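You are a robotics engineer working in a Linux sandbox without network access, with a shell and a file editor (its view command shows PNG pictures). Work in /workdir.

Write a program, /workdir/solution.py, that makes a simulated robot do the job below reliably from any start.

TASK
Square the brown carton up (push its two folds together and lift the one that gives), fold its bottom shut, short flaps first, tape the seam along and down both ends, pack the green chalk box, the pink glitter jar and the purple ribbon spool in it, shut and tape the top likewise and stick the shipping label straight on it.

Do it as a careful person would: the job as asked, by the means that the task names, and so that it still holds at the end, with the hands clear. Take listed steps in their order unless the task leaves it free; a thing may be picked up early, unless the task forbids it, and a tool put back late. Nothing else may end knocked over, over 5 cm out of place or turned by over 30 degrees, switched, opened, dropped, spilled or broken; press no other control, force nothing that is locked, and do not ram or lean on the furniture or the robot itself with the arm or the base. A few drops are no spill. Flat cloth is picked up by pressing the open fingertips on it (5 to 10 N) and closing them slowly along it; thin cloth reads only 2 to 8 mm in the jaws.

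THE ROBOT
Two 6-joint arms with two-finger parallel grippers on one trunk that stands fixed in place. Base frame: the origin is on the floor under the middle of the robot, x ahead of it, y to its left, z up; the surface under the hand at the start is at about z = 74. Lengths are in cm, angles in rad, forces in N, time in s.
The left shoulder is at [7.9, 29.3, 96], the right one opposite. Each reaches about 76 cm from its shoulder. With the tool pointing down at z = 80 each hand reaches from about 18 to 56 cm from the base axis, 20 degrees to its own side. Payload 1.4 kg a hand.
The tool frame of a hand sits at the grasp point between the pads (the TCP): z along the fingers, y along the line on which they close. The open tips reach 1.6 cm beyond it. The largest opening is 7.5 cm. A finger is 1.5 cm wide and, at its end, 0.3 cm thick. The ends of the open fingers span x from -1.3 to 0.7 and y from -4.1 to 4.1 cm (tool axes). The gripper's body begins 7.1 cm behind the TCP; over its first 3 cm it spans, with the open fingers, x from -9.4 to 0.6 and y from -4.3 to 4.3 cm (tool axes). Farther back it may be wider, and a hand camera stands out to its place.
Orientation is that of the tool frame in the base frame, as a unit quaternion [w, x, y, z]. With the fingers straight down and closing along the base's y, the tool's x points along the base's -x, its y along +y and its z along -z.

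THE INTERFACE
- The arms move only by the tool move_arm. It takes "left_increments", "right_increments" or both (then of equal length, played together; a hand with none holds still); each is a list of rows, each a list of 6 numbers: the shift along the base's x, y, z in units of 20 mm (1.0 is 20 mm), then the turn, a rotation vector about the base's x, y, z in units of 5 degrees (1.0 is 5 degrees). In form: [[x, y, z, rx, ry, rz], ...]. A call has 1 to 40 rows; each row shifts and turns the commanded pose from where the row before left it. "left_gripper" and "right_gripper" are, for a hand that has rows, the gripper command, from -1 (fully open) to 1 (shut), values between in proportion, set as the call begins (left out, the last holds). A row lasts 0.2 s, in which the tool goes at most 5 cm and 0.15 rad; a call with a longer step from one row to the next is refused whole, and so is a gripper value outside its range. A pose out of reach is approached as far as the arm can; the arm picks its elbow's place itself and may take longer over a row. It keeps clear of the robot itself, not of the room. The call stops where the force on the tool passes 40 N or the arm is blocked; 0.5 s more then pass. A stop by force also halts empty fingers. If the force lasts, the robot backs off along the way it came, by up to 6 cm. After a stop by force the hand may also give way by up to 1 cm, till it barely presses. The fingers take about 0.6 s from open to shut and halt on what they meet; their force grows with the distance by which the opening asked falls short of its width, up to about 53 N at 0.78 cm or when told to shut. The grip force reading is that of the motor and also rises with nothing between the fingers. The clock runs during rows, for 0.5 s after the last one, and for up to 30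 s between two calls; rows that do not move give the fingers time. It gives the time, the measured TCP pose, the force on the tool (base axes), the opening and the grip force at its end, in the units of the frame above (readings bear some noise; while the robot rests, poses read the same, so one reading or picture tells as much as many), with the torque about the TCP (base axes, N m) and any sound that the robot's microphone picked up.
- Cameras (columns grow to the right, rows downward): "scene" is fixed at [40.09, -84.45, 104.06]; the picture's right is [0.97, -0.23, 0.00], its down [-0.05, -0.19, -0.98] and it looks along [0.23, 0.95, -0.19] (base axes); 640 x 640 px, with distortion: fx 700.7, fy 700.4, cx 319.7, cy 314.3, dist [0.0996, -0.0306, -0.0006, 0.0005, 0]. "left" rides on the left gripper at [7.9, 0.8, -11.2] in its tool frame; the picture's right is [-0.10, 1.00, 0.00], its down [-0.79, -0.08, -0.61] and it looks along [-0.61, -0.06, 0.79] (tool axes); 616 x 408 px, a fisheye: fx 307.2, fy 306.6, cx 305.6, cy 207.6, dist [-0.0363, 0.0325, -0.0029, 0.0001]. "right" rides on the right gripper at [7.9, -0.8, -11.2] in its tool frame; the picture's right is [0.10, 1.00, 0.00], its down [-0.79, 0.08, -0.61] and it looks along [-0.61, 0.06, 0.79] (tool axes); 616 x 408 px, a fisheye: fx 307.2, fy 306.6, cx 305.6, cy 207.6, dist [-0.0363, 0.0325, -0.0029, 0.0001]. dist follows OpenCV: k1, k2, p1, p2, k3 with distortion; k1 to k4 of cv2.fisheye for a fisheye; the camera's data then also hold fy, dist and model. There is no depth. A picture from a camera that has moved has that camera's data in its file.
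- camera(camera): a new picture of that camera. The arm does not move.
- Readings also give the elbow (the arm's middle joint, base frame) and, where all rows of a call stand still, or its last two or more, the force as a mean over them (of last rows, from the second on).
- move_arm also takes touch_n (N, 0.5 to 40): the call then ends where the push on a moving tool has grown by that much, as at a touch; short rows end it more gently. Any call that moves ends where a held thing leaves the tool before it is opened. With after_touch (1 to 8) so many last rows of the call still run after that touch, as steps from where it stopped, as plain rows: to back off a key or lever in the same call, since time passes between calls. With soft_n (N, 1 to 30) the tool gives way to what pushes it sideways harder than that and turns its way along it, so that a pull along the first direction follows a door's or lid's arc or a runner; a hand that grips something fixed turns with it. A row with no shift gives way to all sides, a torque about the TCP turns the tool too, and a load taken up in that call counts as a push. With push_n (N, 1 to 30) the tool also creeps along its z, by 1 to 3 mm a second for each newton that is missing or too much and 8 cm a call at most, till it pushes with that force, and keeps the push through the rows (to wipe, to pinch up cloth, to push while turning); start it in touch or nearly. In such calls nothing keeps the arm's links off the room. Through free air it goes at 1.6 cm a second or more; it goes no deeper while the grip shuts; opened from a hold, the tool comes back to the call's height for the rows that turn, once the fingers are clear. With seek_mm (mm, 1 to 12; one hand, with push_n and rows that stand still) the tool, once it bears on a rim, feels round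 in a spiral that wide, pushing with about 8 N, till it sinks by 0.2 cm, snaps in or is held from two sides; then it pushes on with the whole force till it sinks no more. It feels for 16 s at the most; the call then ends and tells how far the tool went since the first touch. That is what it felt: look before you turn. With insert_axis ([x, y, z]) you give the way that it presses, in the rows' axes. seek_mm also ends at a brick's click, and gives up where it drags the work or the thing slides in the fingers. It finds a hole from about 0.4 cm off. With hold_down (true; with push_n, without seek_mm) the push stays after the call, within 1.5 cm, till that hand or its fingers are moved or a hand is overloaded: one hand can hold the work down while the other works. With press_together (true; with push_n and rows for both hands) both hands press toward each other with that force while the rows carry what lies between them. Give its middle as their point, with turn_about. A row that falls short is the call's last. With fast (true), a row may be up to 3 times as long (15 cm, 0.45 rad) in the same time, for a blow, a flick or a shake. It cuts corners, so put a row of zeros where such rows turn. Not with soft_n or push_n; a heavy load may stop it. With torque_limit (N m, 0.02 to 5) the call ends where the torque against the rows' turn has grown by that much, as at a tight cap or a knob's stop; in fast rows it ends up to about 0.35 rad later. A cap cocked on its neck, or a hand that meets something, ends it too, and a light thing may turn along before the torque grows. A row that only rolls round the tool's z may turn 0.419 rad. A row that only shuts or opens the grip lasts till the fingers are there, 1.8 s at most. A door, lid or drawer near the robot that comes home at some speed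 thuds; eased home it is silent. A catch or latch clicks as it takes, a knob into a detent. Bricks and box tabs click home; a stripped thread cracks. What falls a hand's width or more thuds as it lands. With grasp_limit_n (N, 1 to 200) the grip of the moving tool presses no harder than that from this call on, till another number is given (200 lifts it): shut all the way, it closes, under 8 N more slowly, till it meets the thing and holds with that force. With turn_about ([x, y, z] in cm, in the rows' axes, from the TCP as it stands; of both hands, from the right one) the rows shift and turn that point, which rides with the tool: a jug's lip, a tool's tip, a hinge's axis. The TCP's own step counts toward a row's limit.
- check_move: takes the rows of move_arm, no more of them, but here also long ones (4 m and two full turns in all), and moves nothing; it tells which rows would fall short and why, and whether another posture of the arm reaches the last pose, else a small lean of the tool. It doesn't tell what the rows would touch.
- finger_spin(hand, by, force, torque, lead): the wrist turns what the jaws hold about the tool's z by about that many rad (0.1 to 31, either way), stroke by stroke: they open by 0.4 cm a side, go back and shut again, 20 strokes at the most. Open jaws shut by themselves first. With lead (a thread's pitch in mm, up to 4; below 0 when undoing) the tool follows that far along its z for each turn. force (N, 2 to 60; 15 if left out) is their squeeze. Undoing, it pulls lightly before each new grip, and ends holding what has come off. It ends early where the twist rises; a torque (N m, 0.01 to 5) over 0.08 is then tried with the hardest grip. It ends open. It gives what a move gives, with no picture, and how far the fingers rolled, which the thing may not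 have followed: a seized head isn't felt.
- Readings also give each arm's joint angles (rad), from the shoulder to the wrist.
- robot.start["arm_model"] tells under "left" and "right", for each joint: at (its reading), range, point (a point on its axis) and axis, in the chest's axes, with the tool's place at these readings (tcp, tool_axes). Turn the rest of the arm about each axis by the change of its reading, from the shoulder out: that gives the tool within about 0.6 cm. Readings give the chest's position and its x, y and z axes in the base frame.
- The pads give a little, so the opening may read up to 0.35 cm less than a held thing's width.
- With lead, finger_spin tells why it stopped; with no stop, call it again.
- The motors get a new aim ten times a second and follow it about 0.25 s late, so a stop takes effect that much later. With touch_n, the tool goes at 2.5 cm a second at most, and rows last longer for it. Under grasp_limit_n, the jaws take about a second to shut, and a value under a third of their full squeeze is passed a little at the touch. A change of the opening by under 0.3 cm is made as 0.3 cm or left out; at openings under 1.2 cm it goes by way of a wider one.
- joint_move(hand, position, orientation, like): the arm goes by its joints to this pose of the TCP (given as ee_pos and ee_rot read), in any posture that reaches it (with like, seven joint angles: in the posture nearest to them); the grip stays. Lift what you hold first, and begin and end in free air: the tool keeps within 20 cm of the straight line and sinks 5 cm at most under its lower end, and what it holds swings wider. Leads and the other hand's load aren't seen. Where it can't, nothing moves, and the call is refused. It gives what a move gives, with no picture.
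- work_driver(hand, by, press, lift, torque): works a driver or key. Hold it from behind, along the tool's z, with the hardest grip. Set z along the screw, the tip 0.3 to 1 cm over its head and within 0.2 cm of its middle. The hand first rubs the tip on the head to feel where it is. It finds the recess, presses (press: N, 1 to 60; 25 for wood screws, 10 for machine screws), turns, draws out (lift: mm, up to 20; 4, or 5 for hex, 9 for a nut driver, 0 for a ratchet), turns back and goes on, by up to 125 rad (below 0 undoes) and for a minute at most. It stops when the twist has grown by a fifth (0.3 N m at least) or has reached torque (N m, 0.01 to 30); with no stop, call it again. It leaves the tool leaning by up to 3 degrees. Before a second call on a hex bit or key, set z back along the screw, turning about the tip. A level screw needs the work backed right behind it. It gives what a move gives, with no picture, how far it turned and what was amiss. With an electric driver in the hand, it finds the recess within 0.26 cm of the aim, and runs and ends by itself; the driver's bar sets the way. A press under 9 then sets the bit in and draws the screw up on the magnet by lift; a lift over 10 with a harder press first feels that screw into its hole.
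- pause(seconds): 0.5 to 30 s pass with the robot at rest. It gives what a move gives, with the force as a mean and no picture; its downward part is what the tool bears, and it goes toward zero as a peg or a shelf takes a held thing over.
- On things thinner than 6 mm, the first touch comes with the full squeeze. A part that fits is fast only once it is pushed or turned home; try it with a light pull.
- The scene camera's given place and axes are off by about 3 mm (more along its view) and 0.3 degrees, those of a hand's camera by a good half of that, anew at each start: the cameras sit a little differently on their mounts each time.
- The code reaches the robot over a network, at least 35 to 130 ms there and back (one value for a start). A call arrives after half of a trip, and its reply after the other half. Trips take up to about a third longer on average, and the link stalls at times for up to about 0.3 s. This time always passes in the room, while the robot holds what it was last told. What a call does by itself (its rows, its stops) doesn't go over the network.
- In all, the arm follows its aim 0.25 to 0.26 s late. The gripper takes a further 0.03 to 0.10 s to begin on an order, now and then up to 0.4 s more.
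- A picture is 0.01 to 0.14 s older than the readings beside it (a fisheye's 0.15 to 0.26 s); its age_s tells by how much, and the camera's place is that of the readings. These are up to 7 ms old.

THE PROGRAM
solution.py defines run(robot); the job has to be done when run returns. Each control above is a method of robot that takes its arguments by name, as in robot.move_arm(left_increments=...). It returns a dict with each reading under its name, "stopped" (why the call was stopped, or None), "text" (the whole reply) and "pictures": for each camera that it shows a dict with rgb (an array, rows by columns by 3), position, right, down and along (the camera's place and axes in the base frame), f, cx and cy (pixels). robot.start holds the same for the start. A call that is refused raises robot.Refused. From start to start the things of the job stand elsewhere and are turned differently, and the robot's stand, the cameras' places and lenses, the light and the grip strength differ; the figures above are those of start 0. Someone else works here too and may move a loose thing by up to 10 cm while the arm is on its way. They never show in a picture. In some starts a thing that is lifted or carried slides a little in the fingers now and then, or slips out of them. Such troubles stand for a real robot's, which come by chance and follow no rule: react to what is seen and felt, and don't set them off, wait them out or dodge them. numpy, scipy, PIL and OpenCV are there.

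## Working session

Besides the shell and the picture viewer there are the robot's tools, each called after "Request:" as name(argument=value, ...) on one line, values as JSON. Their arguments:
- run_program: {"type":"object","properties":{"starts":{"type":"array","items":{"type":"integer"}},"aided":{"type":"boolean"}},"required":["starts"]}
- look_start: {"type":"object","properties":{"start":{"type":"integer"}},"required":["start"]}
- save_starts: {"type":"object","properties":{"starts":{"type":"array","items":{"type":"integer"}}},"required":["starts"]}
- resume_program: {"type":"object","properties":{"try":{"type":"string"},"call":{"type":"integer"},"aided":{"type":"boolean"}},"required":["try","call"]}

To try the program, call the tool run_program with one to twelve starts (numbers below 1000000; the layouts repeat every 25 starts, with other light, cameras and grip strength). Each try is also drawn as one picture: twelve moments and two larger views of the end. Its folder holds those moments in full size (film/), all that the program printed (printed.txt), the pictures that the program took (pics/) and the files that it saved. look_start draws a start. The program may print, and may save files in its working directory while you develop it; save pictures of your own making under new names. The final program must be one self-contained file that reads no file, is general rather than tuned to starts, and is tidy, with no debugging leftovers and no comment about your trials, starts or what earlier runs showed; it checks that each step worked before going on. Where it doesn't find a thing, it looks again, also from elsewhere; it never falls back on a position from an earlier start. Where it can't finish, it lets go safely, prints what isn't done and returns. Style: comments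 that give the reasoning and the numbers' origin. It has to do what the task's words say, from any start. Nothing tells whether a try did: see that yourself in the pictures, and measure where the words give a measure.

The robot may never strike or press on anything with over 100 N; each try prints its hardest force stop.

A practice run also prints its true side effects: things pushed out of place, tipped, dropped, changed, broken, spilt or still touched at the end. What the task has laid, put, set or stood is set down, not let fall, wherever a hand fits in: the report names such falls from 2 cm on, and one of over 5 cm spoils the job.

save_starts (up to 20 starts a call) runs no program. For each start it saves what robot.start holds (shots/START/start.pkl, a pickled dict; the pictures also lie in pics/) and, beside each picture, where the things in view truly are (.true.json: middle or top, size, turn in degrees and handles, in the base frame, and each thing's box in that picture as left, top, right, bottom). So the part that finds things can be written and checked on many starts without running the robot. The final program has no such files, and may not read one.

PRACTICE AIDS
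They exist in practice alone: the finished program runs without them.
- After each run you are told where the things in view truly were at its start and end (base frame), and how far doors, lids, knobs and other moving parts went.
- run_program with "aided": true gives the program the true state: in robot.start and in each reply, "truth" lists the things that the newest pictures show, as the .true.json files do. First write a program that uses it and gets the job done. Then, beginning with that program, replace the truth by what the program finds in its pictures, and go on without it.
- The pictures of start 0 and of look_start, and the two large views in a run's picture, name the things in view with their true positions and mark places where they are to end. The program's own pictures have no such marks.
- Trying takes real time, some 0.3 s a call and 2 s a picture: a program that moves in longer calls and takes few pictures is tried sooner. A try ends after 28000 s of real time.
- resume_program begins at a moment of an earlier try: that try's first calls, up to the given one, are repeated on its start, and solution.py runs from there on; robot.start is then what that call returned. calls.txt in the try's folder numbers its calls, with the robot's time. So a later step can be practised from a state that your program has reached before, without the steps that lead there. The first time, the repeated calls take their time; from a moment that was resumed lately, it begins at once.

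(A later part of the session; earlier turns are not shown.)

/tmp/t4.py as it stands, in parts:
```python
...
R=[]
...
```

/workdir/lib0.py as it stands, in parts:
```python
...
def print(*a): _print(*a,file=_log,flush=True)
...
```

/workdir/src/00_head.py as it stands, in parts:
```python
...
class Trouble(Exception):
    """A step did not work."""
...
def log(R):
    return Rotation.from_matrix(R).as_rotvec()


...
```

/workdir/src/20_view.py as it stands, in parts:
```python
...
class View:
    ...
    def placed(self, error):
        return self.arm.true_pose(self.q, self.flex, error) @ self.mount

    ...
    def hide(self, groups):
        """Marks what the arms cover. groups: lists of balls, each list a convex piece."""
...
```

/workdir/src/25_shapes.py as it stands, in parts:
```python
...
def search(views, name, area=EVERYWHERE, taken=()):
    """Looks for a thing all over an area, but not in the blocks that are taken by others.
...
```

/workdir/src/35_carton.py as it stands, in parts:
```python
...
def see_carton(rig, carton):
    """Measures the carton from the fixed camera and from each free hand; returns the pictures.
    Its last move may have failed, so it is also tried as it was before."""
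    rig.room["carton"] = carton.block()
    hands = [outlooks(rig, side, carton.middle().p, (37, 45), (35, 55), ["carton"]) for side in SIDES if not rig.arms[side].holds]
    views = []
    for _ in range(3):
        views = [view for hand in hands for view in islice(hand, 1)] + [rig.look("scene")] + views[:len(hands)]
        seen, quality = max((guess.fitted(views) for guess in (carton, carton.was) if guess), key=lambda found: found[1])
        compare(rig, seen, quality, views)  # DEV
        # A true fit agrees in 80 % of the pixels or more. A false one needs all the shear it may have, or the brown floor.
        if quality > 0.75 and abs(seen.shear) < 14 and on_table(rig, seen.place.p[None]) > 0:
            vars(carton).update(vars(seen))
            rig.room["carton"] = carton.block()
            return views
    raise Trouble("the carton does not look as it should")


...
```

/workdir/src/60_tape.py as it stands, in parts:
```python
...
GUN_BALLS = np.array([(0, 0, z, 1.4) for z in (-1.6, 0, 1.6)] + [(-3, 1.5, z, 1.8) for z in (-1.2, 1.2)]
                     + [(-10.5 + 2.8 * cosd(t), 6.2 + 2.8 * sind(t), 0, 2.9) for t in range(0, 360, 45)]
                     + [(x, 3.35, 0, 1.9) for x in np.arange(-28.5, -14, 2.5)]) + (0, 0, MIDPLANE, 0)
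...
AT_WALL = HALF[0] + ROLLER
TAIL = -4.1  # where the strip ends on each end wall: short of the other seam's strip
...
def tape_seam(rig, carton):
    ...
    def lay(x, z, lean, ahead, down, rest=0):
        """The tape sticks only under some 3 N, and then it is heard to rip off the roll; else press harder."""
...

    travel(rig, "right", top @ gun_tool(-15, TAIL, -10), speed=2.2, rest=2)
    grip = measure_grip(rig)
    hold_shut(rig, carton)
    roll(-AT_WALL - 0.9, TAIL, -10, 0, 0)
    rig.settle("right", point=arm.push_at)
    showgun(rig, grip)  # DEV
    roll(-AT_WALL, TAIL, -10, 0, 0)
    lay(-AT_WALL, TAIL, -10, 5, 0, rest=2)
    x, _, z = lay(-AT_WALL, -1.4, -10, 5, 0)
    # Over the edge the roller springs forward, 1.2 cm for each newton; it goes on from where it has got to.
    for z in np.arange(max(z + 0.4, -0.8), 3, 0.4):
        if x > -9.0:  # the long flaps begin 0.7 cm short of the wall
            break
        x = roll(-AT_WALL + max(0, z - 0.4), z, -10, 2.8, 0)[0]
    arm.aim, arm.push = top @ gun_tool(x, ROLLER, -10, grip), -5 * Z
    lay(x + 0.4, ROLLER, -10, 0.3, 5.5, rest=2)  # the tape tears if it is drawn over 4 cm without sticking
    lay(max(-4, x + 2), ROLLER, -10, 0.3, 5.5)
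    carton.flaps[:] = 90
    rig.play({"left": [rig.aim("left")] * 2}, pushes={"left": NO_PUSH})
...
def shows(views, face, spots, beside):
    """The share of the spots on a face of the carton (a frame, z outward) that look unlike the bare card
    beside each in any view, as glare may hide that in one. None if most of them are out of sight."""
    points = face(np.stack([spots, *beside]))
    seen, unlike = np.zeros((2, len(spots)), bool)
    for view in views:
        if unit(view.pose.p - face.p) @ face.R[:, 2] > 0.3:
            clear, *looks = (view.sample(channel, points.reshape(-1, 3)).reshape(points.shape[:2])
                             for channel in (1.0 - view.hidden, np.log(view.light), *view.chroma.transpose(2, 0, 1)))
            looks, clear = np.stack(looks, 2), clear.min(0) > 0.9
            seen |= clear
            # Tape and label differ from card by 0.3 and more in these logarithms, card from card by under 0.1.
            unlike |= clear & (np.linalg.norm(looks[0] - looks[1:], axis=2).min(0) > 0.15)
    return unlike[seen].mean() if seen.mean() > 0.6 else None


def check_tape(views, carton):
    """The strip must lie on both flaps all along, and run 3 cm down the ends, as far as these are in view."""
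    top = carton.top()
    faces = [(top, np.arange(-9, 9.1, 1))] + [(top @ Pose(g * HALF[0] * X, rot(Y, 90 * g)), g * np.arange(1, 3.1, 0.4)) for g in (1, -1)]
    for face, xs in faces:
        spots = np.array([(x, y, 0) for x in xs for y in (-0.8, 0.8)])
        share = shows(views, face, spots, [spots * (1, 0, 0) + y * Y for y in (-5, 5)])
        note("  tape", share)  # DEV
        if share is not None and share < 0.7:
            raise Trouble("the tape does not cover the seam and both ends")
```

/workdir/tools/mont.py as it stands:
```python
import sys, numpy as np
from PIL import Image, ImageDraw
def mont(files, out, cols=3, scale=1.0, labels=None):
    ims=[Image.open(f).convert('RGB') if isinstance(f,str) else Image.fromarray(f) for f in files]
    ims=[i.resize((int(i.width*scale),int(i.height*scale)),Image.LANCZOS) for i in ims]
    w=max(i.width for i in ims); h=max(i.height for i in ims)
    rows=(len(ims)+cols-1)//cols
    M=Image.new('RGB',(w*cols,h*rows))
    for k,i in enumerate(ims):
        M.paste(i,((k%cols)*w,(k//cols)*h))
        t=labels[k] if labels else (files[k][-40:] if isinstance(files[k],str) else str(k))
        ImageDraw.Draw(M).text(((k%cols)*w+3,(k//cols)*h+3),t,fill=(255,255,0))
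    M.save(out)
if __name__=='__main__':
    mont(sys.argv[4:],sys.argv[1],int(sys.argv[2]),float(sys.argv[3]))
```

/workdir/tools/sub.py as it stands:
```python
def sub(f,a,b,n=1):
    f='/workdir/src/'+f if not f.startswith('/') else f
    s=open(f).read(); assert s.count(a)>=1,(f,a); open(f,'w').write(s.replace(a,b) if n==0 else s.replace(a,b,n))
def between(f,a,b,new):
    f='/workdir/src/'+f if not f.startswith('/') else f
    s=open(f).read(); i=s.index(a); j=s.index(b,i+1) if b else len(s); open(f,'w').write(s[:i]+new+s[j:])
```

```bash
cd /workdir && cat > /tmp/e5.py <<'EOF'
exec(open('/workdir/tools/sub.py').read())
sub('60_tape.py','@ face.R[:, 2] > 0.3:','@ face.R[:, 2] > 0.45:  # seen more aslant, the tape\'s sheen hides its colour')
sub('60_tape.py','share < 0.7:','share < 0.6:')
sub('60_tape.py','''    lay(-AT_WALL, TAIL, -10, 5, 0, rest=2)
''','''    lay(-AT_WALL, TAIL, -10, 5, 0, rest=2)
    if "rip" not in rig.sounds:
        raise Trouble("the tape does not catch on the end wall")
''')
sub('35_carton.py','''        seen, quality = max((guess.fitted''','''        for view in views if "gun" in rig.room else ():  # its roll has the card's hue
            view.hide([placed(rig.things["gun"], GUN_BALLS)])
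        seen, quality = max((guess.fitted''')
EOF
python3 /tmp/e5.py; cat src/38_square.py src/40_box.py; grep -E "STOP|ERR" runs/098_start10[457]/log.txt | cut -c1-230 | head -24
```

```text
# ---------------------------------------------------------------- squaring

def measure_flat(rig):
    """The flat carton's place, to a millimetre or two, from its outline in both hands' pictures."""
    carton = rig.things["flat carton"]
    views = [view for side in SIDES for view in islice(outlooks(rig, side, carton.p, (32, 40, 48), through=["flat carton"]), 1)]
    if not recognise(rig, views + [rig.look("scene")], "flat carton"):
        find(rig, "flat carton", "right")
    carton = rig.things["flat carton"]
    matches = [(view, match) for view in views if (match := match_flat(view, carton))]
    if matches:
        def misses(numbers):
            return np.concatenate([((view.project(flat(*numbers)(points)) - pixels) * normals).sum(1) for view, (points, pixels, normals) in matches])

        put(rig, "flat carton", flat(*least_squares(misses, numbers_of(carton)).x))
    showflat(rig, len(matches))  # DEV
    return rig.things["flat carton"]


def confirm_flat(rig):
    carton = rig.things["flat carton"]
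    if not alike(refine([rig.look("scene")], "flat carton", [carton])[0], carton, 2.5, 8):
        raise Trouble("the flat carton has been moved")


def sliding_way(now, goal):
    """The flat carton is first shifted, then turned on the spot."""
    shifted = Pose(goal.p, now.R)
    return [a.toward(b, t) for a, b in ((now, shifted), (shifted, goal)) for t in (0.25, 0.5, 0.75, 1)]


def drag_flat(rig, goal):
    """Presses fingertips on the flat carton, where they grip better than the table does, and slides
    it toward goal. One hand shifts it; it takes two, far apart, to turn it, by 40 degrees at a time."""
    now = rig.things["flat carton"]
    if np.linalg.norm(goal.p - now.p) > 4:
        goal, spots = Pose(goal.p, now.R), [{"right": vec(x, y, 0.6)} for x, y in ((0, 0), (7, 0), (-7, 0), (0, 6), (0, -6))]
    else:
        goal = Pose(goal.p, rot(Z, np.clip(heading(now.R.T @ goal.R[:, 0]), -40, 40)) @ now.R)
        spots = [{side: vec(g * x, g * y, 0.6) for side, g in SIDES.items()}
                 for x, y in product((-14, -8, 8, 14), (-9, 0, 9)) if (now.R @ (x, y, 0))[1] > 7]
    way = [now.toward(goal, t) for t in np.linspace(0, 1, 5)]

    def grips_at(side, spot):
        """The eight easiest ways to touch a spot: their ease, the grip, and the arm's balls along the way."""
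        grips = [(min(1.2, ease(rig, side, [pose @ grip for pose in way[::2]], 0, ("flat carton", "table"))) - lean / 100, grip)
                 for lean in (0, 15, 30, 45) for grip in (tip_at(spot, aslant(bearing, lean)) for bearing in range(0, 360, 30))]
        return [(score, grip, [arm_balls(side, inverse(side, pose @ grip)[0], hand_balls(0)) for pose in way[::2]])
                for score, grip in sorted(grips, key=lambda option: -option[0])[:8]]

    def merit(hands):
        scores, grips, balls = zip(*hands)
        lever = np.linalg.norm(grips[0](TIP)[:2])
        if len(hands) == 1:
            return scores[0] - 0.02 * lever
        return min(*scores, min(map(to_balls, *balls)) - 1.5) + 0.06 * lever

    for side in SIDES:
        park(rig, side)
    hands = max((hands for option in spots for hands in product(*(grips_at(*spot) for spot in option.items()))), key=merit)
    grips = {side: grip for side, (_, grip, _) in zip(spots[0], hands)}

    def move(poses, up=0.0, speed=1.0, **options):
        paths = {side: rig.line(side, *[pose @ grip + up * Z for pose in poses], speed=speed, spin=0.06) for side, grip in grips.items()}
        count = max(map(len, paths.values()))
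        rig.play({side: [path[k * len(path) // count] for k in range(count)] for side, path in paths.items()}, **options)

    for side, grip in grips.items():
        travel(rig, side, eased(rig, side, now @ grip + 4 * Z), gap=0)
    confirm_flat(rig)
    move([now], speed=0.7)
    move([now] * 3, pushes=dict.fromkeys(grips, -4.5 * Z))
    put(rig, "flat carton", goal)
    move(way[1:], rest=2)
    # The soft arms end about 1 cm short, which is made up for.
    goal += -np.mean([rig.lag(side) for side in grips], 0).clip(-1.5, 1.5) * (1, 1, 0)
    move([goal], rest=2)
    move([goal] * 2, pushes=dict.fromkeys(grips, NO_PUSH))
    move([goal], 4)


FOLD = 17.35  # from the flat carton's middle to the middle of a fingertip that touches a fold


def fold_tool(side, x, z):
    """Fingertips at a fold, in the flat carton's frame: the hand slants away from the carton, one
    finger above the other, so that the raised fold lodges between their tips."""
    g = SIDES[side]
    return tip_at(vec(x, 0, z), rot(Z, 10 * g) @ axes(vec(-g, 0, -1), x=Y))


def rising_fold(angle, x=-FOLD, z=0.0):
    """The right hand where the raised fold is when the short walls (14 cm) stand at that angle."""
    return fold_tool("right", x + 14 * (1 - cosd(angle)), z + 14 * sind(angle))


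def square_up(rig):
    """The left hand backs the low fold; the right pushes the other toward it and lifts it. Returns
    the carton as it should then lie."""
    flat_carton = rig.things["flat carton"]
    u = flat_carton.R[:, 0]

    def both(x, z, **options):
        rig.play({side: rig.line(side, flat_carton @ fold_tool(side, x[side], z[side]), speed=0.4) for side in SIDES}, **options)

    def tips():
        return {side: flat_carton.inv()(rig.where(side)(TIP)) for side in SIDES}

    def arc(first, last, force, sink, backed=True):
        angles = np.linspace(first, last, int(abs(last - first) / 4) + 2)[1:]
        path = [flat_carton @ rising_fold(a, x["right"] + (a > 90), floor["right"] - sink) for a in angles]
        rig.play({"right": path, "left": [rig.aim("left")]}, pushes={"right": force, "left": backed * (-(force @ u) * u - 2 * Z)})
        st(rig, f"arc {last}"); angles_(rig)  # DEV

    x = {side: g * (FOLD + 0.9) for side, g in SIDES.items()}
    for side, gap in (("left", 0), ("right", 0.7)):
        travel(rig, side, flat_carton @ fold_tool(side, x[side], 3.5), gap=gap)
    both(x, dict.fromkeys(SIDES, 2.0))
    rig.settle(*SIDES)
    confirm_flat(rig)
    # The table gives the tips' true height. The right one then slides the carton against the left,
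    # just clear of the table: pressed on it, it would jam, and any higher ride up onto the card.
    z = dict.fromkeys(SIDES, -0.8)
    both(x, z, pushes={"left": -2 * Z})
    floor = {side: tip[2] for side, tip in tips().items()}
    st(rig, "table"); note(tips())  # DEV
    z["right"] = floor["right"] + 0.1
    both(x, z, rest=1)
    x["right"] = tips()["left"][0] - 2 * FOLD + 0.4
    both(x, z, rest=1)
    st(rig, "touch"); note(tips())  # DEV
    if any(tip[2] > floor[side] + 0.4 for side, tip in tips().items()):
        raise Trouble("a fingertip rides on the carton")
    z["right"] = floor["right"] - 0.5
    both(x, z, rest=1)
    touching = tips()
    # The folds give from about 12 N on, and need 10 N till the walls stand at 40 degrees.
    rig.play({side: [rig.aim(side)] * 5 for side in SIDES}, pushes={"left": -16 * u - 3 * Z, "right": 15 * u - Z}, rest=2)
    st(rig, "push"); note(tips())  # DEV
    x = {side: tip[0] for side, tip in touching.items()}
    for first, last, force in ((0, 10, 16), (10, 22, 15), (22, 40, 10), (40, 60, 4), (60, 90, 2)):
        arc(first, last, force * unit(u * (20 + 14 * cosd(last)) - Z * 14 * sind(last)), 0.5 + min(1, last / 60))
        if np.linalg.norm(rig.lag("right")) > 4.5:
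            raise Trouble("the carton did not open")
    # Creases spring back by two fifths, so the walls are bent on to 135 degrees and held there.
    # For that the right fingers straddle the fold and press down, and the left hand makes way.
    rig.go("right", flat_carton @ rising_fold(90, x["right"] + 1, floor["right"] + 0.3), gap=3.5, speed=0.5, rest=1)
    arc(90, 91, u - 8 * Z, 0.9)
    arc(91, 102, u - 10 * Z, 0.9)
    rig.go("left", rig.aim("left") + (4 * u + Z), push=NO_PUSH)
    rig.go("left", rig.aim("left") + (4 * u + 9 * Z))
    arc(102, 124, -7 * Z, 0.9, backed=False)
    rig.robot.pause(seconds=30)
    arc(124, 85, NO_PUSH, 0.9, backed=False)
    rig.shift("right", 4 * Z - 4 * u)
    del rig.room["flat carton"]
    return Carton(flat_carton @ Pose((x["left"] - 10.6, 0, 0)))


# ---------------------------------------------------------------- moving the carton

def pinch(pitch, splay, flip):
    """Tool pose, about the lying carton's middle, that pinches the upper long flap halfway along,
    the fingers pitch degrees off the flap's plane and splay degrees off the crease."""
    lean = vec(0, -cosd(pitch), -sind(pitch))
    return Pose(vec(0, CREASE, 7.15) - 3.5 * lean, axes(X * cosd(splay) + lean * sind(splay), y=flip * np.cross(lean, X)))


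def standing_way(rig, lying, place):
    """How a hand takes the lying carton by a bottom flap and stands it on its top flaps at place:
    the side and the tool's poses, or None. No wrist can turn all of the quarter turn, so the flap
    bends a little at the start. Hanging from it, the carton sags by some 16 degrees; it lands on
    its near edge and is tipped upright over that, which takes the hand 6 cm farther."""
    stood, sag = place @ Pose(R=rot(X, 90)) + OPEN_HALF * Z, 6 * place.R[:, 1]
    corners = np.array([(0, y, z) for y in (-OPEN_HALF, OPEN_HALF) for z in (-HALF[1], HALF[1])])

    def tilted(angle):
        return stood.turned(rot(place.R[:, 0], angle - 90), place(HALF[1] * Y))

    def fits(side, pose):
        return rig.margin(side, pose) > 0.06 and from_trunk(arm_balls(side, inverse(side, pose)[0], hand_balls(6))[:-8]) > 1.0

    options = []
    for side, *grasp in (("left", 130, 1), ("left", 135, 1), ("left", 120, 1), ("right", 55, -1), ("right", 85, -1), ("right", 105, -1)):
        low = next((p for p in range(20, 50, 3) if all(fits(side, lying @ pinch(p, *grasp) + (back * lying.R[:, 1] - 1.8 * Z)) for back in (0, 7))), 0)
        high = next((p for p in range(90, 60, -2) if fits(side, tilted(p) @ pinch(0, *grasp) + (sag + 4 * Z))
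                     and fits(side, stood @ pinch(p - 90, *grasp) + 4 * Z)), 0)
        if low and high:
            options.append((2 * high - low, low, high, side, grasp))
    for _, low, high, side, grasp in sorted(options, reverse=True):
        first, level, lift = lying @ pinch(low, *grasp), (0.6 - 3.5 * sind(low)) * Z, []
        for t in np.linspace(0, 1, 21)[1:]:
            pose = lying.toward(tilted(high) + sag, t)
            pose += (TABLE + 4.0 * min(1, 2 * t) - pose(corners)[:, 2].min()) * Z
            lift.append(pose @ pinch(low * max(0, 1 - 1.5 * t) ** 1.5, *grasp))
        if all(rig.margin(side, pose) > 0.02 for pose in lift):
            note("  stand", low, high, side, grasp)  # DEV
            return side, [first + (7 * lying.R[:, 1] + level), first + level, first + Z, *lift,
                          tilted(high) @ pinch(0, *grasp), stood @ pinch(high - 90, *grasp)]
    return None


def stand_up(rig, carton, place):
    way = standing_way(rig, carton.middle(), place)
    if not way:
        raise Trouble("no hand can stand the carton up")
    side, (before, around, shut, *lift, on_edge, stood) = way
    park(rig, OTHER[side])
    travel(rig, side, before, gap=6.0)
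    confirm(rig, carton)
    rig.go(side, around, speed=1.2)
    rig.go(side, shut, speed=0.6, gap=0, rest=1)
    st(rig, 'shut', side)  # DEV
    carton.expect(place=place, lying=False)
    rig.play({side: lift})
    rig.go(side, on_edge, stood, speed=0.7)
    rig.grip(side, 4)
    rig.shift(side, -2 * stood.R[:, 2], speed=1)
    rise(rig, side, 7, speed=1.2)


def flap_grips(height):
    """Pinches, in the standing carton's frame, of the near long flap whose crease is at that height."""
    return [Pose((x, 7.15, height + FLAP - 2.3), aslant(bearing, lean)) for lean in (0, 10, -10, 20, -20) for x in (0, -4, 4) for bearing in (0, 180)]


def carry_carton(rig, carton, goal):
    """Pinches the near long flap of the open carton and takes the carton toward goal, as far as the
    wrist can turn, with its far edge just trailing on the table."""
    park(rig, "left")
    for part in (1, 0.6, 0.35):
        way = [carton.place.toward(goal, t) for t in np.linspace(0, part, 16)]
        score, grip = max(((min(0.8, ease(rig, "right", [pose @ grip for pose in way[::5]], 5, ["carton"])), grip)
                           for grip in flap_grips(carton.lid().p[2] - TABLE)), key=lambda option: option[0])
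        if score > 0.3:
            break
    else:
        raise Trouble("the right hand cannot reach the carton's flap")
    travel(rig, "right", eased(rig, "right", way[0] @ grip + 6 * Z), gap=5.0)
    confirm(rig, carton)
    rig.go("right", way[0] @ grip, speed=1.2)
    rig.grip("right", 0)
    carton.expect(place=way[-1])
    rig.play({"right": [pose @ grip + 0.8 * Z for pose in way] + [way[-1] @ grip]})
    rig.grip("right", 4.0)
    rise(rig, "right", 6)


def pivot_grip(side, lying, out=0.0):
    """Tool pose, about a point of an end wall, that touches it with one corner of one fingertip;
    the finger's edges stand off by some 20 degrees, or a crease would catch on them."""
    splay, pitch, roll, tip = ((72, 30, 30, (0.7, -2.3, 1.6)) if side == "right" else
                               (29, 120, 148, (-1.3, -2.3, 1.6)) if lying else (29, 90, 212, (-1.3, 2.3, 1.6)))
    inward = -SIDES[side] * X
    fingers = inward * cosd(splay) - (Y * cosd(pitch) + Z * sind(pitch)) * sind(splay)
    return tip_at(-(HALF[0] + out) * inward, axes(fingers, x=inward) @ rot(Z, roll), vec(*tip))


def turning_way(carton, goal):
    """Where the line between the two pivots is as the carton is taken, lifted and set down at goal.
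    The pivots lie to the robot's side of its middle, so that its weight turns it."""
    hold, foot = (vec(3.4, 0), -HALF[[2, 1]]) if carton.lying else (vec(4.5, -0.5), -vec(HALF[1], OPEN_HALF))
    first = carton.middle() @ Pose((0, *hold))
    high = TABLE + np.hypot(*(hold - foot)) + 1.2
    last = goal @ Pose((0, -hold[1], hold[0] - foot[0] - 0.3))
    return first, first + (high - first.p[2]) * Z, last + (high - last.p[2]) * Z, last


def quarter_turn(rig, carton, goal):
    """Lifts the carton between two fingertips set on its end walls: it swings a quarter turn,
    top away from the robot, and is set down so. Two fingers a side would bind and slip."""
    (first, high, over, last), lying = turning_way(carton, goal), carton.lying

    def carry(pose, speed, squeeze=6.0, rest=0):
        ends = {side: pose @ pivot_grip(side, lying, -0.3) for side in SIDES}
        count = int(np.linalg.norm(ends["left"].p - rig.aim("left").p) / speed) + 3
        rig.play({side: [rig.aim(side).toward(ends[side], (k + 1) / count) for k in range(count)] for side in SIDES},
                 pushes={side: squeeze * (0.08 * Z - g * pose.R[:, 0]) for side, g in SIDES.items()}, rest=rest)
        showpivots(rig, pose)  # DEV

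    for side in SIDES:
        travel(rig, side, first @ pivot_grip(side, lying, 3), gap=4.0)
    confirm(rig, carton)
    carry(first, 0.5, 0)
    carry(first, 0.5)
    carton.expect(place=goal, lying=not lying, flaps=np.zeros(4), taped=False, sealed=True)
    carry(high, 0.4, rest=4)
    carry(over, 0.8)
    carry(last, 0.4)
    carry(last, 0.5, 0)
    rig.play({side: rig.line(side, last @ pivot_grip(side, lying, 3), speed=0.7) for side in SIDES})
runs/098_start104/log.txt:  ERR 183 left [-0.005, 0.054, 0.04, 0.145] fold_short
runs/098_start104/log.txt:  ERR 184 left [-0.003, 0.055, 0.039, 0.145] fold_short
runs/098_start104/log.txt:  ERR 185 left [-0.004, 0.053, 0.042, 0.141] fold_short
runs/098_start104/log.txt:  STOP 322 row 15 (row 15: the arm would meet the robot's body; short by 0.5 cm and 0.052 rad)
runs/098_start104/log.txt:  STOP 324 row 15 (row 15: the arm would meet the robot's body; short by 0.6 cm and 0.07 rad)
runs/098_start104/log.txt:  STOP 326 row 15 (row 15: the arm would meet the robot's body; short by 0.6 cm and 0.07 rad)
runs/098_start104/log.txt:  STOP 337 row 20 (row 20: the arm would meet the robot's body; short by 1.1 cm and 0.105 rad)
runs/098_start104/log.txt:  STOP 339 row 22 (row 22: the arm would meet the robot's body; short by 0.5 cm and 0.07 rad)
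runs/098_start104/log.txt:  STOP 341 row 13 (row 13: the arm would meet the robot's body; short by 0.8 cm and 0.035 rad)
runs/098_start104/log.txt:  STOP 352 row 20 (row 20: the arm would meet the robot's body; short by 1.0 cm and 0.087 rad)
runs/098_start104/log.txt:  STOP 354 row 16 (row 16: the arm would meet the robot's body; short by 1.0 cm and 0.052 rad)
runs/098_start104/log.txt:  STOP 356 row 17 (row 17: the arm would meet the robot's body; short by 1.7 cm and 0.087 rad)
runs/098_start104/log.txt:  STOP 366 row 20 (row 20: the arm would meet the robot's body; short by 1.3 cm and 0.122 rad)
runs/098_start104/log.txt:  STOP 368 row 15 (row 15: the arm would meet the robot's body; short by 0.7 cm and 0.035 rad)
runs/098_start104/log.txt:  STOP 370 row 20 (row 20: the arm would meet the robot's body; short by 1.0 cm and 0.105 rad)
runs/098_start105/log.txt:  STOP 131 row 5 (row 5: the arm would meet the other arm; short by 0.4 cm and 0.017 rad)
runs/098_start105/log.txt:  STOP 133 row 6 (row 6: the arm would meet the other arm; short by 1.2 cm and 0.035 rad)
runs/098_start105/log.txt:  STOP 135 row 6 (row 6: the arm would meet the other arm; short by 1.1 cm and 0.035 rad)
runs/098_start105/log.txt:  ERR 158 right [0.075, 0.008, 0.03, 0.136] arc
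runs/098_start105/log.txt:  ERR 158 left [0.071, -0.002, -0.044, -0.127] arc
runs/098_start105/log.txt:  ERR 356 left [-0.003, 0.102, 0.01, 0.135] roll
runs/098_start105/log.txt:  ERR 558 left [-0.006, 0.066, 0.034, 0.163] fold_short
runs/098_start105/log.txt:  ERR 559 left [-0.006, 0.071, 0.025, 0.17] fold_short
runs/098_start105/log.txt:  ERR 638 left [0.001, 0.11, -0.01, 0.139] roll
```

```bash
cd /workdir && grep -E "place to|SEE|STOP 32[26]" runs/098_start104/log.txt | cut -c1-150 | sed -n '1,5p;12,16p'; echo; grep -E "place to|SEE|flat|stand" runs/098_start121/log.txt | cut -c1-150 | head -24; echo; grep -E "STOP" runs/098_start107/log.txt | cut -c1-140 | head; sed -n 1,2p runs/098_start104/calls.txt | cut -c1-300
```

```text
  place to fold and tape [ 46.5 -13.  137. ] 1.12
  place to fold and tape [ 50. -16. 137.] 1.16
  place to pack [36. -4. 50.] 1.06
  place to square the carton [ 42.  -22.   71.8] 0.82
  place to lay the gun [ 64.5 -50.8  36. ] 1.11
  #236 SEE 45.9 -14.7 133.0 S sh -2 (85 90 40 40) q 0.92 | err -0.1 -0.2 0.0 -0 wall 89.4 B 89,86,40,40 T 0,0,0,-
  #306 SEE 45.9 -15.1 132.4 S sh -3 (90 90 85 85) q 0.92 | err 0.1 -0.5 0.0 0 wall 89.8 B 90,90,90,90 T 0,-,1,2
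  #321 SEE 39.9 -21.1 135.4 L sh -2 (0 0 0 0) q 0.92 | err 0.3 -0.1 0.0 -0 wall 89.8 B 90,-,90,90 T 0,-,1,1
  STOP 322 row 15 (row 15: the arm would meet the robot's body; short by 0.5 cm and 0.052 rad)
  STOP 326 row 15 (row 15: the arm would meet the robot's body; short by 0.6 cm and 0.07 rad)

  sees flat carton [ 48.4 -20.1  87. ] 0.89 3
  place to fold and tape [ 46.5 -13.  137. ] 1.12
  place to fold and tape [ 51. -16. 137.] 1.12
  place to pack [36. -4. 50.] 0.98
  stand 44 90 left [135, 1]
  place to square the carton [42.  -7.  82.1] 0.68
  place to lay the gun [ 59. -69.  12.] 1.09
  sees flat carton [ 48.7 -20.3  83.4] 0.94 3
  #95 flat [ 47.6 -19.   82. ] err [-0.  -0.   0.6] 2
  sees flat carton [42.8 -6.9 82.5] 0.92 3
  #110 flat [42.5 -6.6 82.8] err [-0.2  0.1  0.8] 2
  #141 SEE 43.9 2.6 77.1 L sh -1 (0 10 10 -5) q 0.93 | err 0.0 0.0 0.0 0 wall 92.3 B 0,0,0,0 T 0,0,0,0
===== 3 stand it up
TROUBLE no hand can stand the carton up ['stand_up:raise Trouble("no hand can stand the car']
  #149 SEE 43.8 2.4 78.2 L sh -1 (5 10 10 -5) q 0.91 | err 0.3 -0.0 0.0 -1 wall 92.3 B 0,0,0,0 T 0,0,0,0
TROUBLE no hand can stand the carton up ['stand_up:raise Trouble("no hand can stand the car']
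  #157 SEE 43.8 2.4 77.6 L sh -2 (5 10 10 -5) q 0.91 | err 0.2 -0.0 0.1 -0 wall 92.3 B 0,0,0,0 T 0,0,-,0
TROUBLE no hand can stand the carton up ['stand_up:raise Trouble("no hand can stand the car']
  #165 SEE 43.8 2.4 77.2 L sh -2 (5 10 10 -5) q 0.91 | err 0.2 -0.0 0.1 0 wall 92.3 B 0,0,0,0 T 0,0,-,0
TROUBLE no hand can stand the carton up ['stand_up:raise Trouble("no hand can stand the car']

  STOP 81 row 1 (row 1: joint 6 at its end (1 is at the shoulder); short by 0.4 cm and 0.122 rad)
  STOP 118 row 5 (row 5: the arm would meet the other arm; short by 1.6 cm and 0.052 rad)
  STOP 120 row 6 (row 6: the arm would meet the other arm; short by 3.3 cm and 0.105 rad)
  STOP 122 row 6 (row 6: the arm would meet the other arm; short by 2.8 cm and 0.105 rad)
  STOP 274 row 1 (row 1: joint 6 at its end (1 is at the shoulder); short by 0.4 cm and 0.087 rad)
  STOP 762 row 1 (row 1: joint 6 at its end (1 is at the shoulder); short by 0.4 cm and 0.14 rad)
  STOP 788 row 1 (row 1: joint 6 at its end (1 is at the shoulder); short by 0.3 cm and 0.14 rad)
1 0.1 s camera
2 0.1 s camera
```

```bash
cd /workdir && grep -E "gun|!!|STOP" runs/098_start107/log.txt | cut -c1-130 | head -22; echo; sed -n '/#306 SEE/,/#321 SEE/p' runs/098_start104/log.txt | cut -c1-200; echo; python3 - <<'EOF'
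import glob,re,numpy as np
for d in sorted(glob.glob('/workdir/runs/09[358]_*')):
    L=open(d+'/log.txt').read().split('\n')
    i=next((i for i,l in enumerate(L) if 'SEE' in l),None)
    if i is None: continue
    f=[l for l in L[:i] if ' flat [' in l][-1]; a=np.array(re.search(r'\[(.*?)\]',f).group(1).split(),float); b=np.array(L[i].split()[2:5],float)
    c,s=np.cos(np.radians(a[2])),np.sin(np.radians(a[2])); e=b-a
    print('(%.1f %.1f %.0f)'%(c*e[0]+s*e[1],-s*e[0]+c*e[1],e[2]),end=' ')
EOF
```

```text
  sees gun [ 78.7 -48.9  -1.7] 0.7 20
  place to lay the gun [ 62.  -62.9  24. ] 1.09
  place to lay the gun aside [ 77. -66.  12.] 1.11
  sees gun [  57.   -37.9 -172.5] 0.52 2
  !! margin 79 right -0.84 [-0.1  1.2  0.6  1.4  1.6  2.9]
  !! margin 80 right -0.84 [-0.1  1.2  0.6  1.4  1.6  2.9]
  STOP 81 row 1 (row 1: joint 6 at its end (1 is at the shoulder); short by 0.4 cm and 0.122 rad)
TROUBLE row 1 (row 1: joint 6 at its end (1 is at the shoulder); short by 0.4 cm and 0.122 rad) ['move_gun:take_gun(rig, lambda gu
  !! margin 81 right -0.01 [-0.1  1.2  0.6  1.4  1.6  2. ]
  !! margin 84 right -0.01 [-0.1  1.2  0.6  1.4  1.6  2. ]
  place to lay the gun [ 52.5 -44.8  36. ] 1.16
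  STOP 118 row 5 (row 5: the arm would meet the other arm; short by 1.6 cm and 0.052 rad)
  STOP 120 row 6 (row 6: the arm would meet the other arm; short by 3.3 cm and 0.105 rad)
  STOP 122 row 6 (row 6: the arm would meet the other arm; short by 2.8 cm and 0.105 rad)
  sees gun [ 77.9 -51.   -6.5] 0.71 2
  hover 261 gun [-0.2  0.3  0.4] 0.74
  hover 267 gun [0.9 1.2 2.3] 0.7
  sees gun [  56.1  -43.6 -149.5] 0.53 2
  !! margin 272 right -0.47 [-0.1  1.   0.6  1.4  1.7  2.5]
  !! margin 273 right -0.47 [-0.1  1.2  0.6  1.4  1.7  2.5]
  STOP 274 row 1 (row 1: joint 6 at its end (1 is at the shoulder); short by 0.4 cm and 0.087 rad)
TROUBLE row 1 (row 1: joint 6 at its end (1 is at the shoulder); short by 0.4 cm and 0.087 rad) ['move_gun:take_gun(rig, lambda gu

  #306 SEE 45.9 -15.1 132.4 S sh -3 (90 90 85 85) q 0.92 | err 0.1 -0.5 0.0 0 wall 89.8 B 90,90,90,90 T 0,-,1,2
  tape 1.0
  tape 1.0
  tape None
CKPT 6 306 628.7
===== 6 turn it over
  confirm [ 0.2 -1.   0.2] 0.91 0.89
  #310 z 85.6 box 0.2 -5.0 0.5 yaw 0 tilt -180 l in box 11.4 -8.9 2.5 lag 0.4 0.1 0.2 r in box -10.2 -5.0 0.6 lag 0.0 -0.1 -0.1
  #311 z 85.6 box 0.3 -5.0 0.5 yaw -0 tilt -180 l in box 11.3 -8.9 2.5 lag 0.4 0.0 0.1 r in box -10.3 -4.9 0.7 lag 0.0 0.0 -0.1
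  #312 z 91.8 box -0.1 3.8 -10.4 yaw 3 tilt 90 l in box 9.9 -10.5 -0.1 lag -1.4 0.2 2.2 r in box -8.2 -10.9 -4.0 lag 2.0 -0.5 0.5
  #313 z 91.8 box -0.4 12.7 -10.4 yaw -2 tilt 90 l in box 10.1 -11.5 -8.3 lag -1.8 0.3 3.2 r in box -6.5 -11.2 -13.3 lag 2.7 -0.3 0.8
  #314 z 85.5 box -0.4 12.8 -4.2 yaw -2 tilt 90 l in box 9.8 -5.7 -8.3 lag -2.2 0.2 3.7 r in box -6.4 -5.3 -13.4 lag 2.8 -0.4 1.1
  #315 z 85.5 box -0.4 12.8 -4.2 yaw -2 tilt 90 l in box 12.4 -2.0 -8.5 lag 0.4 -0.1 -0.1 r in box -9.1 -4.3 -13.1 lag 0.1 0.0 0.1
  #321 SEE 39.9 -21.1 135.4 L sh -2 (0 0 0 0) q 0.92 | err 0.3 -0.1 0.0 -0 wall 89.8 B 90,-,90,90 T 0,-,1,1

(8.7 -0.1 -3) (8.1 -0.3 -1) (7.7 0.2 0) (7.9 0.1 -0) (8.2 -0.1 0) (8.3 -0.6 -2) (8.4 -0.5 -2) (8.3 -0.2 -2) (8.2 -0.0 1) (8.5 -0.3 -3) (7.3 0.1 -5) (8.1 0.4 2) (8.7 -0.5 0) (8.2 -0.4 2) (8.4 0.2 0) (8.2 -1.0 -2) (8.1 0.0 -2) (8.0 -0.1 -1) (8.7 -0.4 -1) (9.7 -0.6 -1) (9.1 -0.4 -2) (8.7 0.0 -3) (8.3 0.1 3) (7.7 0.1 -2) (8.5 0.2 1) (7.0 0.0 0) (10.2 -0.2 -2) (7.9 0.3 -3) (8.2 -0.3 -0) (9.3 -0.2 -6) 
```

```bash
cd /workdir && grep -v "^  place\|CKPT" runs/098_start108/log.txt | cut -c1-140 | sed -n 1,44p; echo; sed -n '/===== 6/,/===== 7/p' runs/098_start111/log.txt | cut -c1-190 | head -20; grep -E "place to" runs/098_start111/log.txt; grep -E -B3 -A2 "STOP" runs/098_start100/log.txt | cut -c1-150
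```

```text
  sees flat carton [ 45.8 -21.6  94.1] 0.88 3
calibration 17 0.35 [ 47.4 -22.4  89.3]
  sees leaflet [ 76.5 -22.7  -0.9] 0.65 20
  sees feeder [59.7 11.6 -0.9] 0.74 20
  sees gun [ 67.  -58.9   7.5] 0.71 20
  sees chalk box [44.7 24.4 82.8] 0.66 20
  sees ribbon spool [65.7  0.8  0. ] 0.65 20
  sees glitter jar [37.1 15.1  0. ] 0.54 20
offset [ 0.4 -0.4  0. ]
===== 1 make room
  stand 38 90 left [135, 1]
  CPU 39 31.98 MB 424
  hover 41 glitter jar [ 0.6 -0.6  0. ] 0.59
      err 0.3 1.2 
  sees glitter jar [43.6 12.5  0. ] 0.64 2
  hover 53 glitter jar [ 0.1 -0.1  0. ] 0.6
      err 0.3 1.0 
  hover 59 glitter jar [ 0.1 -0.1  0. ] 0.6
      err 0.2 1.2 
#60 glitter jar l tip 43.9 12.5 75.9 lag 0.0 -0.1 -0.0 (0 0 0) F (0 0 1) g 4.52
    glitter jar in box 35.4 0.8 0.4 tilt 0 in hand -0.6 -1.1 1.6
  moves glitter jar left [43.7 12.4  0. ] [36. 32. 20.] 3
  hover 72 ribbon spool [-0.6 -0.9  0. ] 0.44
      err 0.3 -1.2 
  hover 78 ribbon spool None 0.0
  sees ribbon spool [65.2  0.8  0. ] 0.77 2
  hover 85 ribbon spool [-0.3 -0.9  0. ] 0.49
      err 0.4 -1.2 
  hover 91 ribbon spool None 0.0
#92 ribbon spool r tip 64.6 0.2 74.0 lag -0.4 0.1 -0.7 (0 1 0) F (-1 0 0) g 0.0
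    ribbon spool in box 25.0 0.8 23.8 tilt 0 in hand -3.0 0.1 2.7
TROUBLE missed the ribbon spool ['clear_item:grip = take_item(rig, side, name, MOVING', 'take_item:raise Trouble(f"missed the {name}")']
  stand 38 90 left [135, 1]
  CPU 97 22.41 MB 424
  hover 99 ribbon spool [-0.  2.  0.] 0.51
      err 1.2 -0.9 
  sees ribbon spool [65.9  2.5  0. ] 0.75 2
TROUBLE the ribbon spool is out of reach ['clear_item:grip = take_item(rig, side, name, MOVING', 'take_item:grip = close_in(rig, side, name,
  stand 38 90 left [135, 1]
TROUBLE the ribbon spool is out of reach ['clear_item:grip = take_item(rig, side, name, MOVING', 'take_item:grip = close_in(rig, side, name,
  CPU 105 22.45 MB 424
  stand 38 90 left [135, 1]
TROUBLE the ribbon spool is out of reach ['clear_item:grip = take_item(rig, side, name, MOVING', 'take_item:grip = close_in(rig, side, name,
  CPU 106 20.89 MB 424

===== 6 turn it over
  confirm [0.1 0.4 0.8] 0.97 0.96
  #557 z 85.6 box 0.4 -4.6 0.5 yaw 1 tilt 180 l in box 11.4 -8.3 2.7 lag 0.3 0.1 -0.0 r in box -10.7 -4.4 1.1 lag -0.4 -0.5 -0.5
  #558 z 85.6 box 0.4 -4.6 0.7 yaw 1 tilt 180 l in box 11.4 -8.1 2.9 lag 0.3 -0.2 -0.2 r in box -10.6 -4.5 1.1 lag -0.3 -0.4 -0.2
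  #559 z 91.8 box 0.1 -0.9 -5.2 yaw -2 tilt 85 l in box 11.2 -2.3 4.9 lag 0.4 -0.5 -1.3 r in box -10.6 -4.2 0.4 lag -0.2 -0.5 -0.2
  STOP 560 stopped in row 13 (left hand): the arm was blocked (hand on something outside); the commanded pose is now the measured one
TROUBLE stopped in row 13 (left hand): the arm was blocked (hand on something outside); the commanded pose is now the measured one ['quarter_turn:carry(over, 0.8)', 'carry:rig.play({side: [r
  catch up 566 left False [ 0.4 -0.6  0.6] [ 0.8 -2.2  0.3]
  #573 SEE 50.1 -15.4 142.0 L sh -3 (0 0 0 0) q 0.94 | err 0.1 0.0 0.0 2 wall 87.7 B 90,90,90,- T 0,0,1,1
  confirm [-0.   0.6  1.4] 0.97 0.95
  #577 z 81.3 box 0.8 -3.6 0.0 yaw 1 tilt 90 l in box 9.9 0.4 3.5 lag 0.6 0.1 -0.4 r in box -10.7 0.3 3.8 lag 0.1 0.1 -0.2
  #578 z 81.3 box 0.8 -3.6 0.3 yaw 1 tilt 89 l in box 9.9 0.6 3.3 lag 0.6 -0.1 -0.5 r in box -10.7 0.3 3.9 lag 0.1 0.1 0.3
  #579 z 86.6 box 0.2 0.7 -4.6 yaw -3 tilt -13 l in box 9.9 0.6 4.9 lag 0.6 -0.3 -1.1 r in box -10.7 -0.5 3.7 lag 0.1 -0.1 0.3
  #580 z 86.6 box 0.4 0.9 -4.5 yaw -2 tilt -13 l in box 9.8 0.6 4.9 lag 0.7 0.1 -0.6 r in box -10.7 -0.4 3.8 lag 0.2 -0.0 0.2
  #581 z 82.4 box 0.2 -0.2 -3.2 yaw -1 tilt 0 l in box 9.9 0.8 4.7 lag 0.1 0.4 1.5 r in box -10.7 -0.2 3.8 lag -0.4 -0.2 0.6
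  #582 z 82.4 box 0.5 -0.2 -3.2 yaw -2 tilt 0 l in box 9.8 0.8 3.8 lag 0.3 0.3 0.7 r in box -10.7 -0.2 3.6 lag -0.2 -0.1 0.4
  #588 SEE 46.3 -15.5 135.8 S sh -3 (0 0 0 5) q 0.94 | err -0.0 0.1 -0.1 -1 wall 87.6 B 90,90,90,- T 0,0,1,1
CKPT 7 588 1193.6
===== 7 pack it
  place to fold and tape [ 46.5 -16.  137. ] 0.95
  place to fold and tape [ 51. -16. 137.] 1.15
  place to pack [40. -2. 60.] 0.73
  place to square the carton [ 42. -25.  92.] 0.38
  place to lay the gun [ 68.  -56.9  24. ] 1.08
  place to lay the gun aside [ 83.8 -74.9 -12. ] 1.02
  #103 flat [49.  -9.1  2.8] err [0.1 0.  1.6] 2
  sees flat carton [ 45.1 -20.8  12.4] 0.92 3
  #118 flat [ 45.5 -20.9  11.8] err [ 0.2 -0.   1.9] 2
  STOP 126 stopped in row 8 (left hand): the force on the tool passed its limit at 40 N (the readings are from after the stop); the commanded pose is 
TROUBLE stopped in row 8 (left hand): the force on the tool passed its limit at 40 N (the readings are from after the stop); the commanded pose is now
  catch up 132 left False [-0.5  0.2 -0.3] [-0.1  1.3 -0.2]
```

```bash
cd /workdir && cat src/25_shapes.py; ls runs/098_start108/pics | awk -F_ '$1>=70 && $1<=100' | tr '\n' ' '; ls runs/098_start107/pics | awk -F_ '$1>=70 && $1<=82' | tr '\n' ' '
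```

```text
# ---------------------------------------------------------------- the things on the table
# Each has its origin on the table; the sizes (cm) are measured in calibrated pictures.

def cuboid(low, high):
    return np.array([(x, y, z) for x in (low[0], high[0]) for y in (low[1], high[1]) for z in (low[2], high[2])], float)


def drum(radius, low, high):
    return np.vstack([circle(radius, low), circle(radius, high)])


ITEMS = {"chalk box": vec(8.8, 5.2, 2.4), "glitter jar": vec(4.6, 4.6, 3.6), "ribbon spool": vec(5.2, 5.2, 2.8)}
LABEL = cuboid((-5, -3.1, 7.5), (5, 3.1, 7.5))
SHAPES = {
    "flat carton": [(cuboid((-16.7, -12, 0.5), (16.7, 12, 1.1)), "card")],
    "gun": [(drum(5.5, 0.5, 5.3) + (-10.5, 6.2, 0), "orange"), (circle(3.75, 5.3) + (-10.5, 6.2, 0), "blue"),
            (cuboid((-29.8, 2.3, 1.3), (-17, 4.4, 4.5)), "blue")],
    "chalk box": [(cuboid((-4.4, -2.6, 0), (4.4, 2.6, 2.4)), "green"), (cuboid((-3.9, -2.1, 2.4), (3.9, 2.1, 2.4)), None)],
    "feeder": [(cuboid((-1.4, -6, 0), (9.2, 6, 7.3)), "slate"), (LABEL, "white")],  # under the label's middle, x away from the robot
    "leaflet": [(np.array([(x, y, z) for x, z in ((0, 0), (13.4, 26.5)) for y in (-21, 21)]), "white")],
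}
# To search for each: a colour of it, that colour's middle in its frame and width, and headings to try.
CLUES = {"flat carton": ("card", (0, 0, 1), 24, (0, 45, 90, 135)), "gun": ("orange", (-10.5, 6.2, 4.5), 10, range(0, 360, 30)),
         "chalk box": ("green", (0, 0, 1.8), 7, (0, 45, 90, 135)), "feeder": ("slate", (4, 0, 5), 12, (-40, 0, 40)),
         "leaflet": ("white", (3, 0, 6), 24, (0,))}
# The block that each takes up, in its own frame.
BLOCKS = {"flat carton": (Pose((0, 0, 0.65)), vec(17, 12.1, 0.65)), "gun": (Pose((-14.2, 5.1, 2.9)), vec(15.7, 6.6, 2.9)),
          "feeder": (Pose((3.9, 0, 3.8)), vec(5.4, 6, 3.8)), "label": (Pose(7.4 * Z), vec(5, 3.1, 0.3)),
          "leaflet": (Pose((7.6, 0, 12.8), rot(Y, 26.8)), vec(1, 21, 15)),
          **{name: (Pose(size[2] / 2 * Z), size / 2) for name, size in ITEMS.items()}}
TABLE_HALF = vec(35, 60)
EVERYWHERE = vec(20, -90), vec(95, 45)


def posed(pose, parts):
    return [(pose(points), colour) for points, colour in parts]


def refine(views, name, guesses):
    """The pose, near the guesses, in which a thing's shape fits the views best, and how well."""
    points = np.vstack([points for points, _ in SHAPES[name]])
    middle = (points.min(0) + points.max(0)) / 2
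    centres = np.array([guess(middle) for guess in guesses])
    radius = 1.1 * np.linalg.norm(points - middle, axis=1).max() + 2 + np.ptp(centres, axis=0).max() / 2
    patches = patches_of(views, centres.mean(0), radius)
    if not patches:
        return guesses[0], 0.0

    def pose(x, y, yaw):
        return flat(x, y, yaw) @ Pose(-middle * (1, 1, 0))

    numbers, quality = fit(patches, lambda *numbers: posed(pose(*numbers), SHAPES[name]),
                           [numbers_of(guess @ Pose(middle)) for guess in guesses],
                           vec(radius / 8, radius / 8, 10))
    return pose(*numbers), quality


def search_round(views, name, area, taken):
    """The jar is nearly as grey as the table, so both round things are found by the rim of their
    top. The spool's has a purple ring (log B/G over 0.1), the jar's no colour at all."""
    radius = ITEMS[name][0] / 2
    for place, share in rims(views, radius, TABLE + ITEMS[name][2], area):
        top = place + np.vstack([circle(part * radius, 0) for part in (0.2, 0.5, 0.72, 0.8, 0.88)])
        hues = [[view.sample(view.chroma[..., k], top) for k in (0, 1)] for view in views if view.sample(1.0 - view.hidden, top).mean() > 0.6]
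        if hues and all(to_block(vec(*place, 1)[None], *block) > 0 for block in taken):
            purple, colourful = np.median([(np.percentile(hue[1], 85), np.percentile(np.abs(hue), 85)) for hue in hues], 0)
            if purple > 0.06 if name == "ribbon spool" else purple < 0.05 and colourful < 0.12:
                return flat(*place[:2], 0), share
    return None, 0.0


def search(views, name, area=EVERYWHERE, taken=()):
    """Looks for a thing all over an area, but not in the blocks that are taken by others.
    Returns its pose and how well it fits there."""
    if name not in SHAPES:
        return search_round(views, name, area, taken)
    colour, middle, size, headings = CLUES[name]
    found = [refine(views, name, [flat(*place[:2], yaw) @ Pose(vec(-1, -1, 0) * middle) for yaw in headings])
             for place in blots(views, colour, TABLE + middle[2], size, area)]
    return max(found, key=lambda found: found[1], default=(None, 0.0))


def search_table(views):
    """The frame in the middle of the table top: where a rectangle of its size covers most grey."""
    grid, found = table_grid(vec(0, -130), vec(130, 90), 1.0), []
    for yaw in range(-6, 7):
        turned = grid @ rot(Z, yaw).T
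        cover = uniform_filter(colour_map(views, "table", turned), (2 * TABLE_HALF).astype(int) - 1, mode="constant")
        found.append((cover.max(), *turned[np.unravel_index(cover.argmax(), cover.shape)][:2], yaw))
    return flat(*max(found)[1:])
072_left.json 072_left.png 088_right.json 088_right.png 094_right.json 094_right.png 098_right.json 098_right.png 100_right.json 100_right.png 075_left.json 075_left.png 081_left.json 081_left.png 
```

```bash
cd /workdir && ls runs/098_start108/pics | grep png | tr '\n' ' '; echo; ls runs/098_start107/pics | grep png | head -32 | tr '\n' ' '; echo; grep -n camera runs/098_start108/calls.txt | tail -12 | tr '\n' ' '; grep camera runs/098_start107/calls.txt | sed -n 20,30p | tr '\n' ' '
```

```text
000_left.png 000_right.png 000_scene.png 001_left.png 002_right.png 004_scene.png 006_right.png 009_right.png 011_right.png 014_right.png 016_right.png 019_right.png 021_right.png 024_right.png 028_left.png 030_left.png 033_left.png 035_left.png 038_left.png 040_left.png 043_left.png 045_left.png 048_scene.png 051_left.png 060_left.png 063_left.png 065_left.png 072_left.png 088_right.png 094_right.png 098_right.png 100_right.png 103_right.png 109_right.png 120_right.png 122_right.png 124_right.png 
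000_left.png 000_right.png 000_scene.png 001_left.png 002_right.png 004_scene.png 006_right.png 009_right.png 011_right.png 014_right.png 016_right.png 019_right.png 021_right.png 024_right.png 029_left.png 031_left.png 034_left.png 036_left.png 039_left.png 042_left.png 044_left.png 047_left.png 050_scene.png 053_left.png 060_left.png 075_left.png 081_left.png 096_right.png 098_right.png 110_left.png 112_right.png 113_scene.png 
51:51 120.2 s camera 53:53 122.5 s camera 59:59 128.8 s camera 72:72 158.4 s camera 78:78 164.7 s camera 81:81 169.1 s camera 83:83 173.4 s camera 85:85 178.8 s camera 91:91 185.2 s camera 99:99 230.5 s camera 101:101 233.1 s camera 103:103 237.4 s camera 39 74.1 s camera 41 108.8 s camera 47 115.0 s camera 59 136.8 s camera 65 142.9 s camera 77 181.4 s camera 79 184.2 s camera 88 240.3 s camera 90 243.3 s camera 91 243.4 s camera 95 255.5 s camera 
```

```bash
cd /workdir && rm -f view/a.png; P=runs/098_start108/pics; Q=runs/098_start107/pics; python3 tools/mont.py view/a.png 2 0.85 $P/088_right.png $P/094_right.png $P/103_right.png $P/109_right.png $Q/096_right.png $Q/098_right.png
```

```text
(no output)
```

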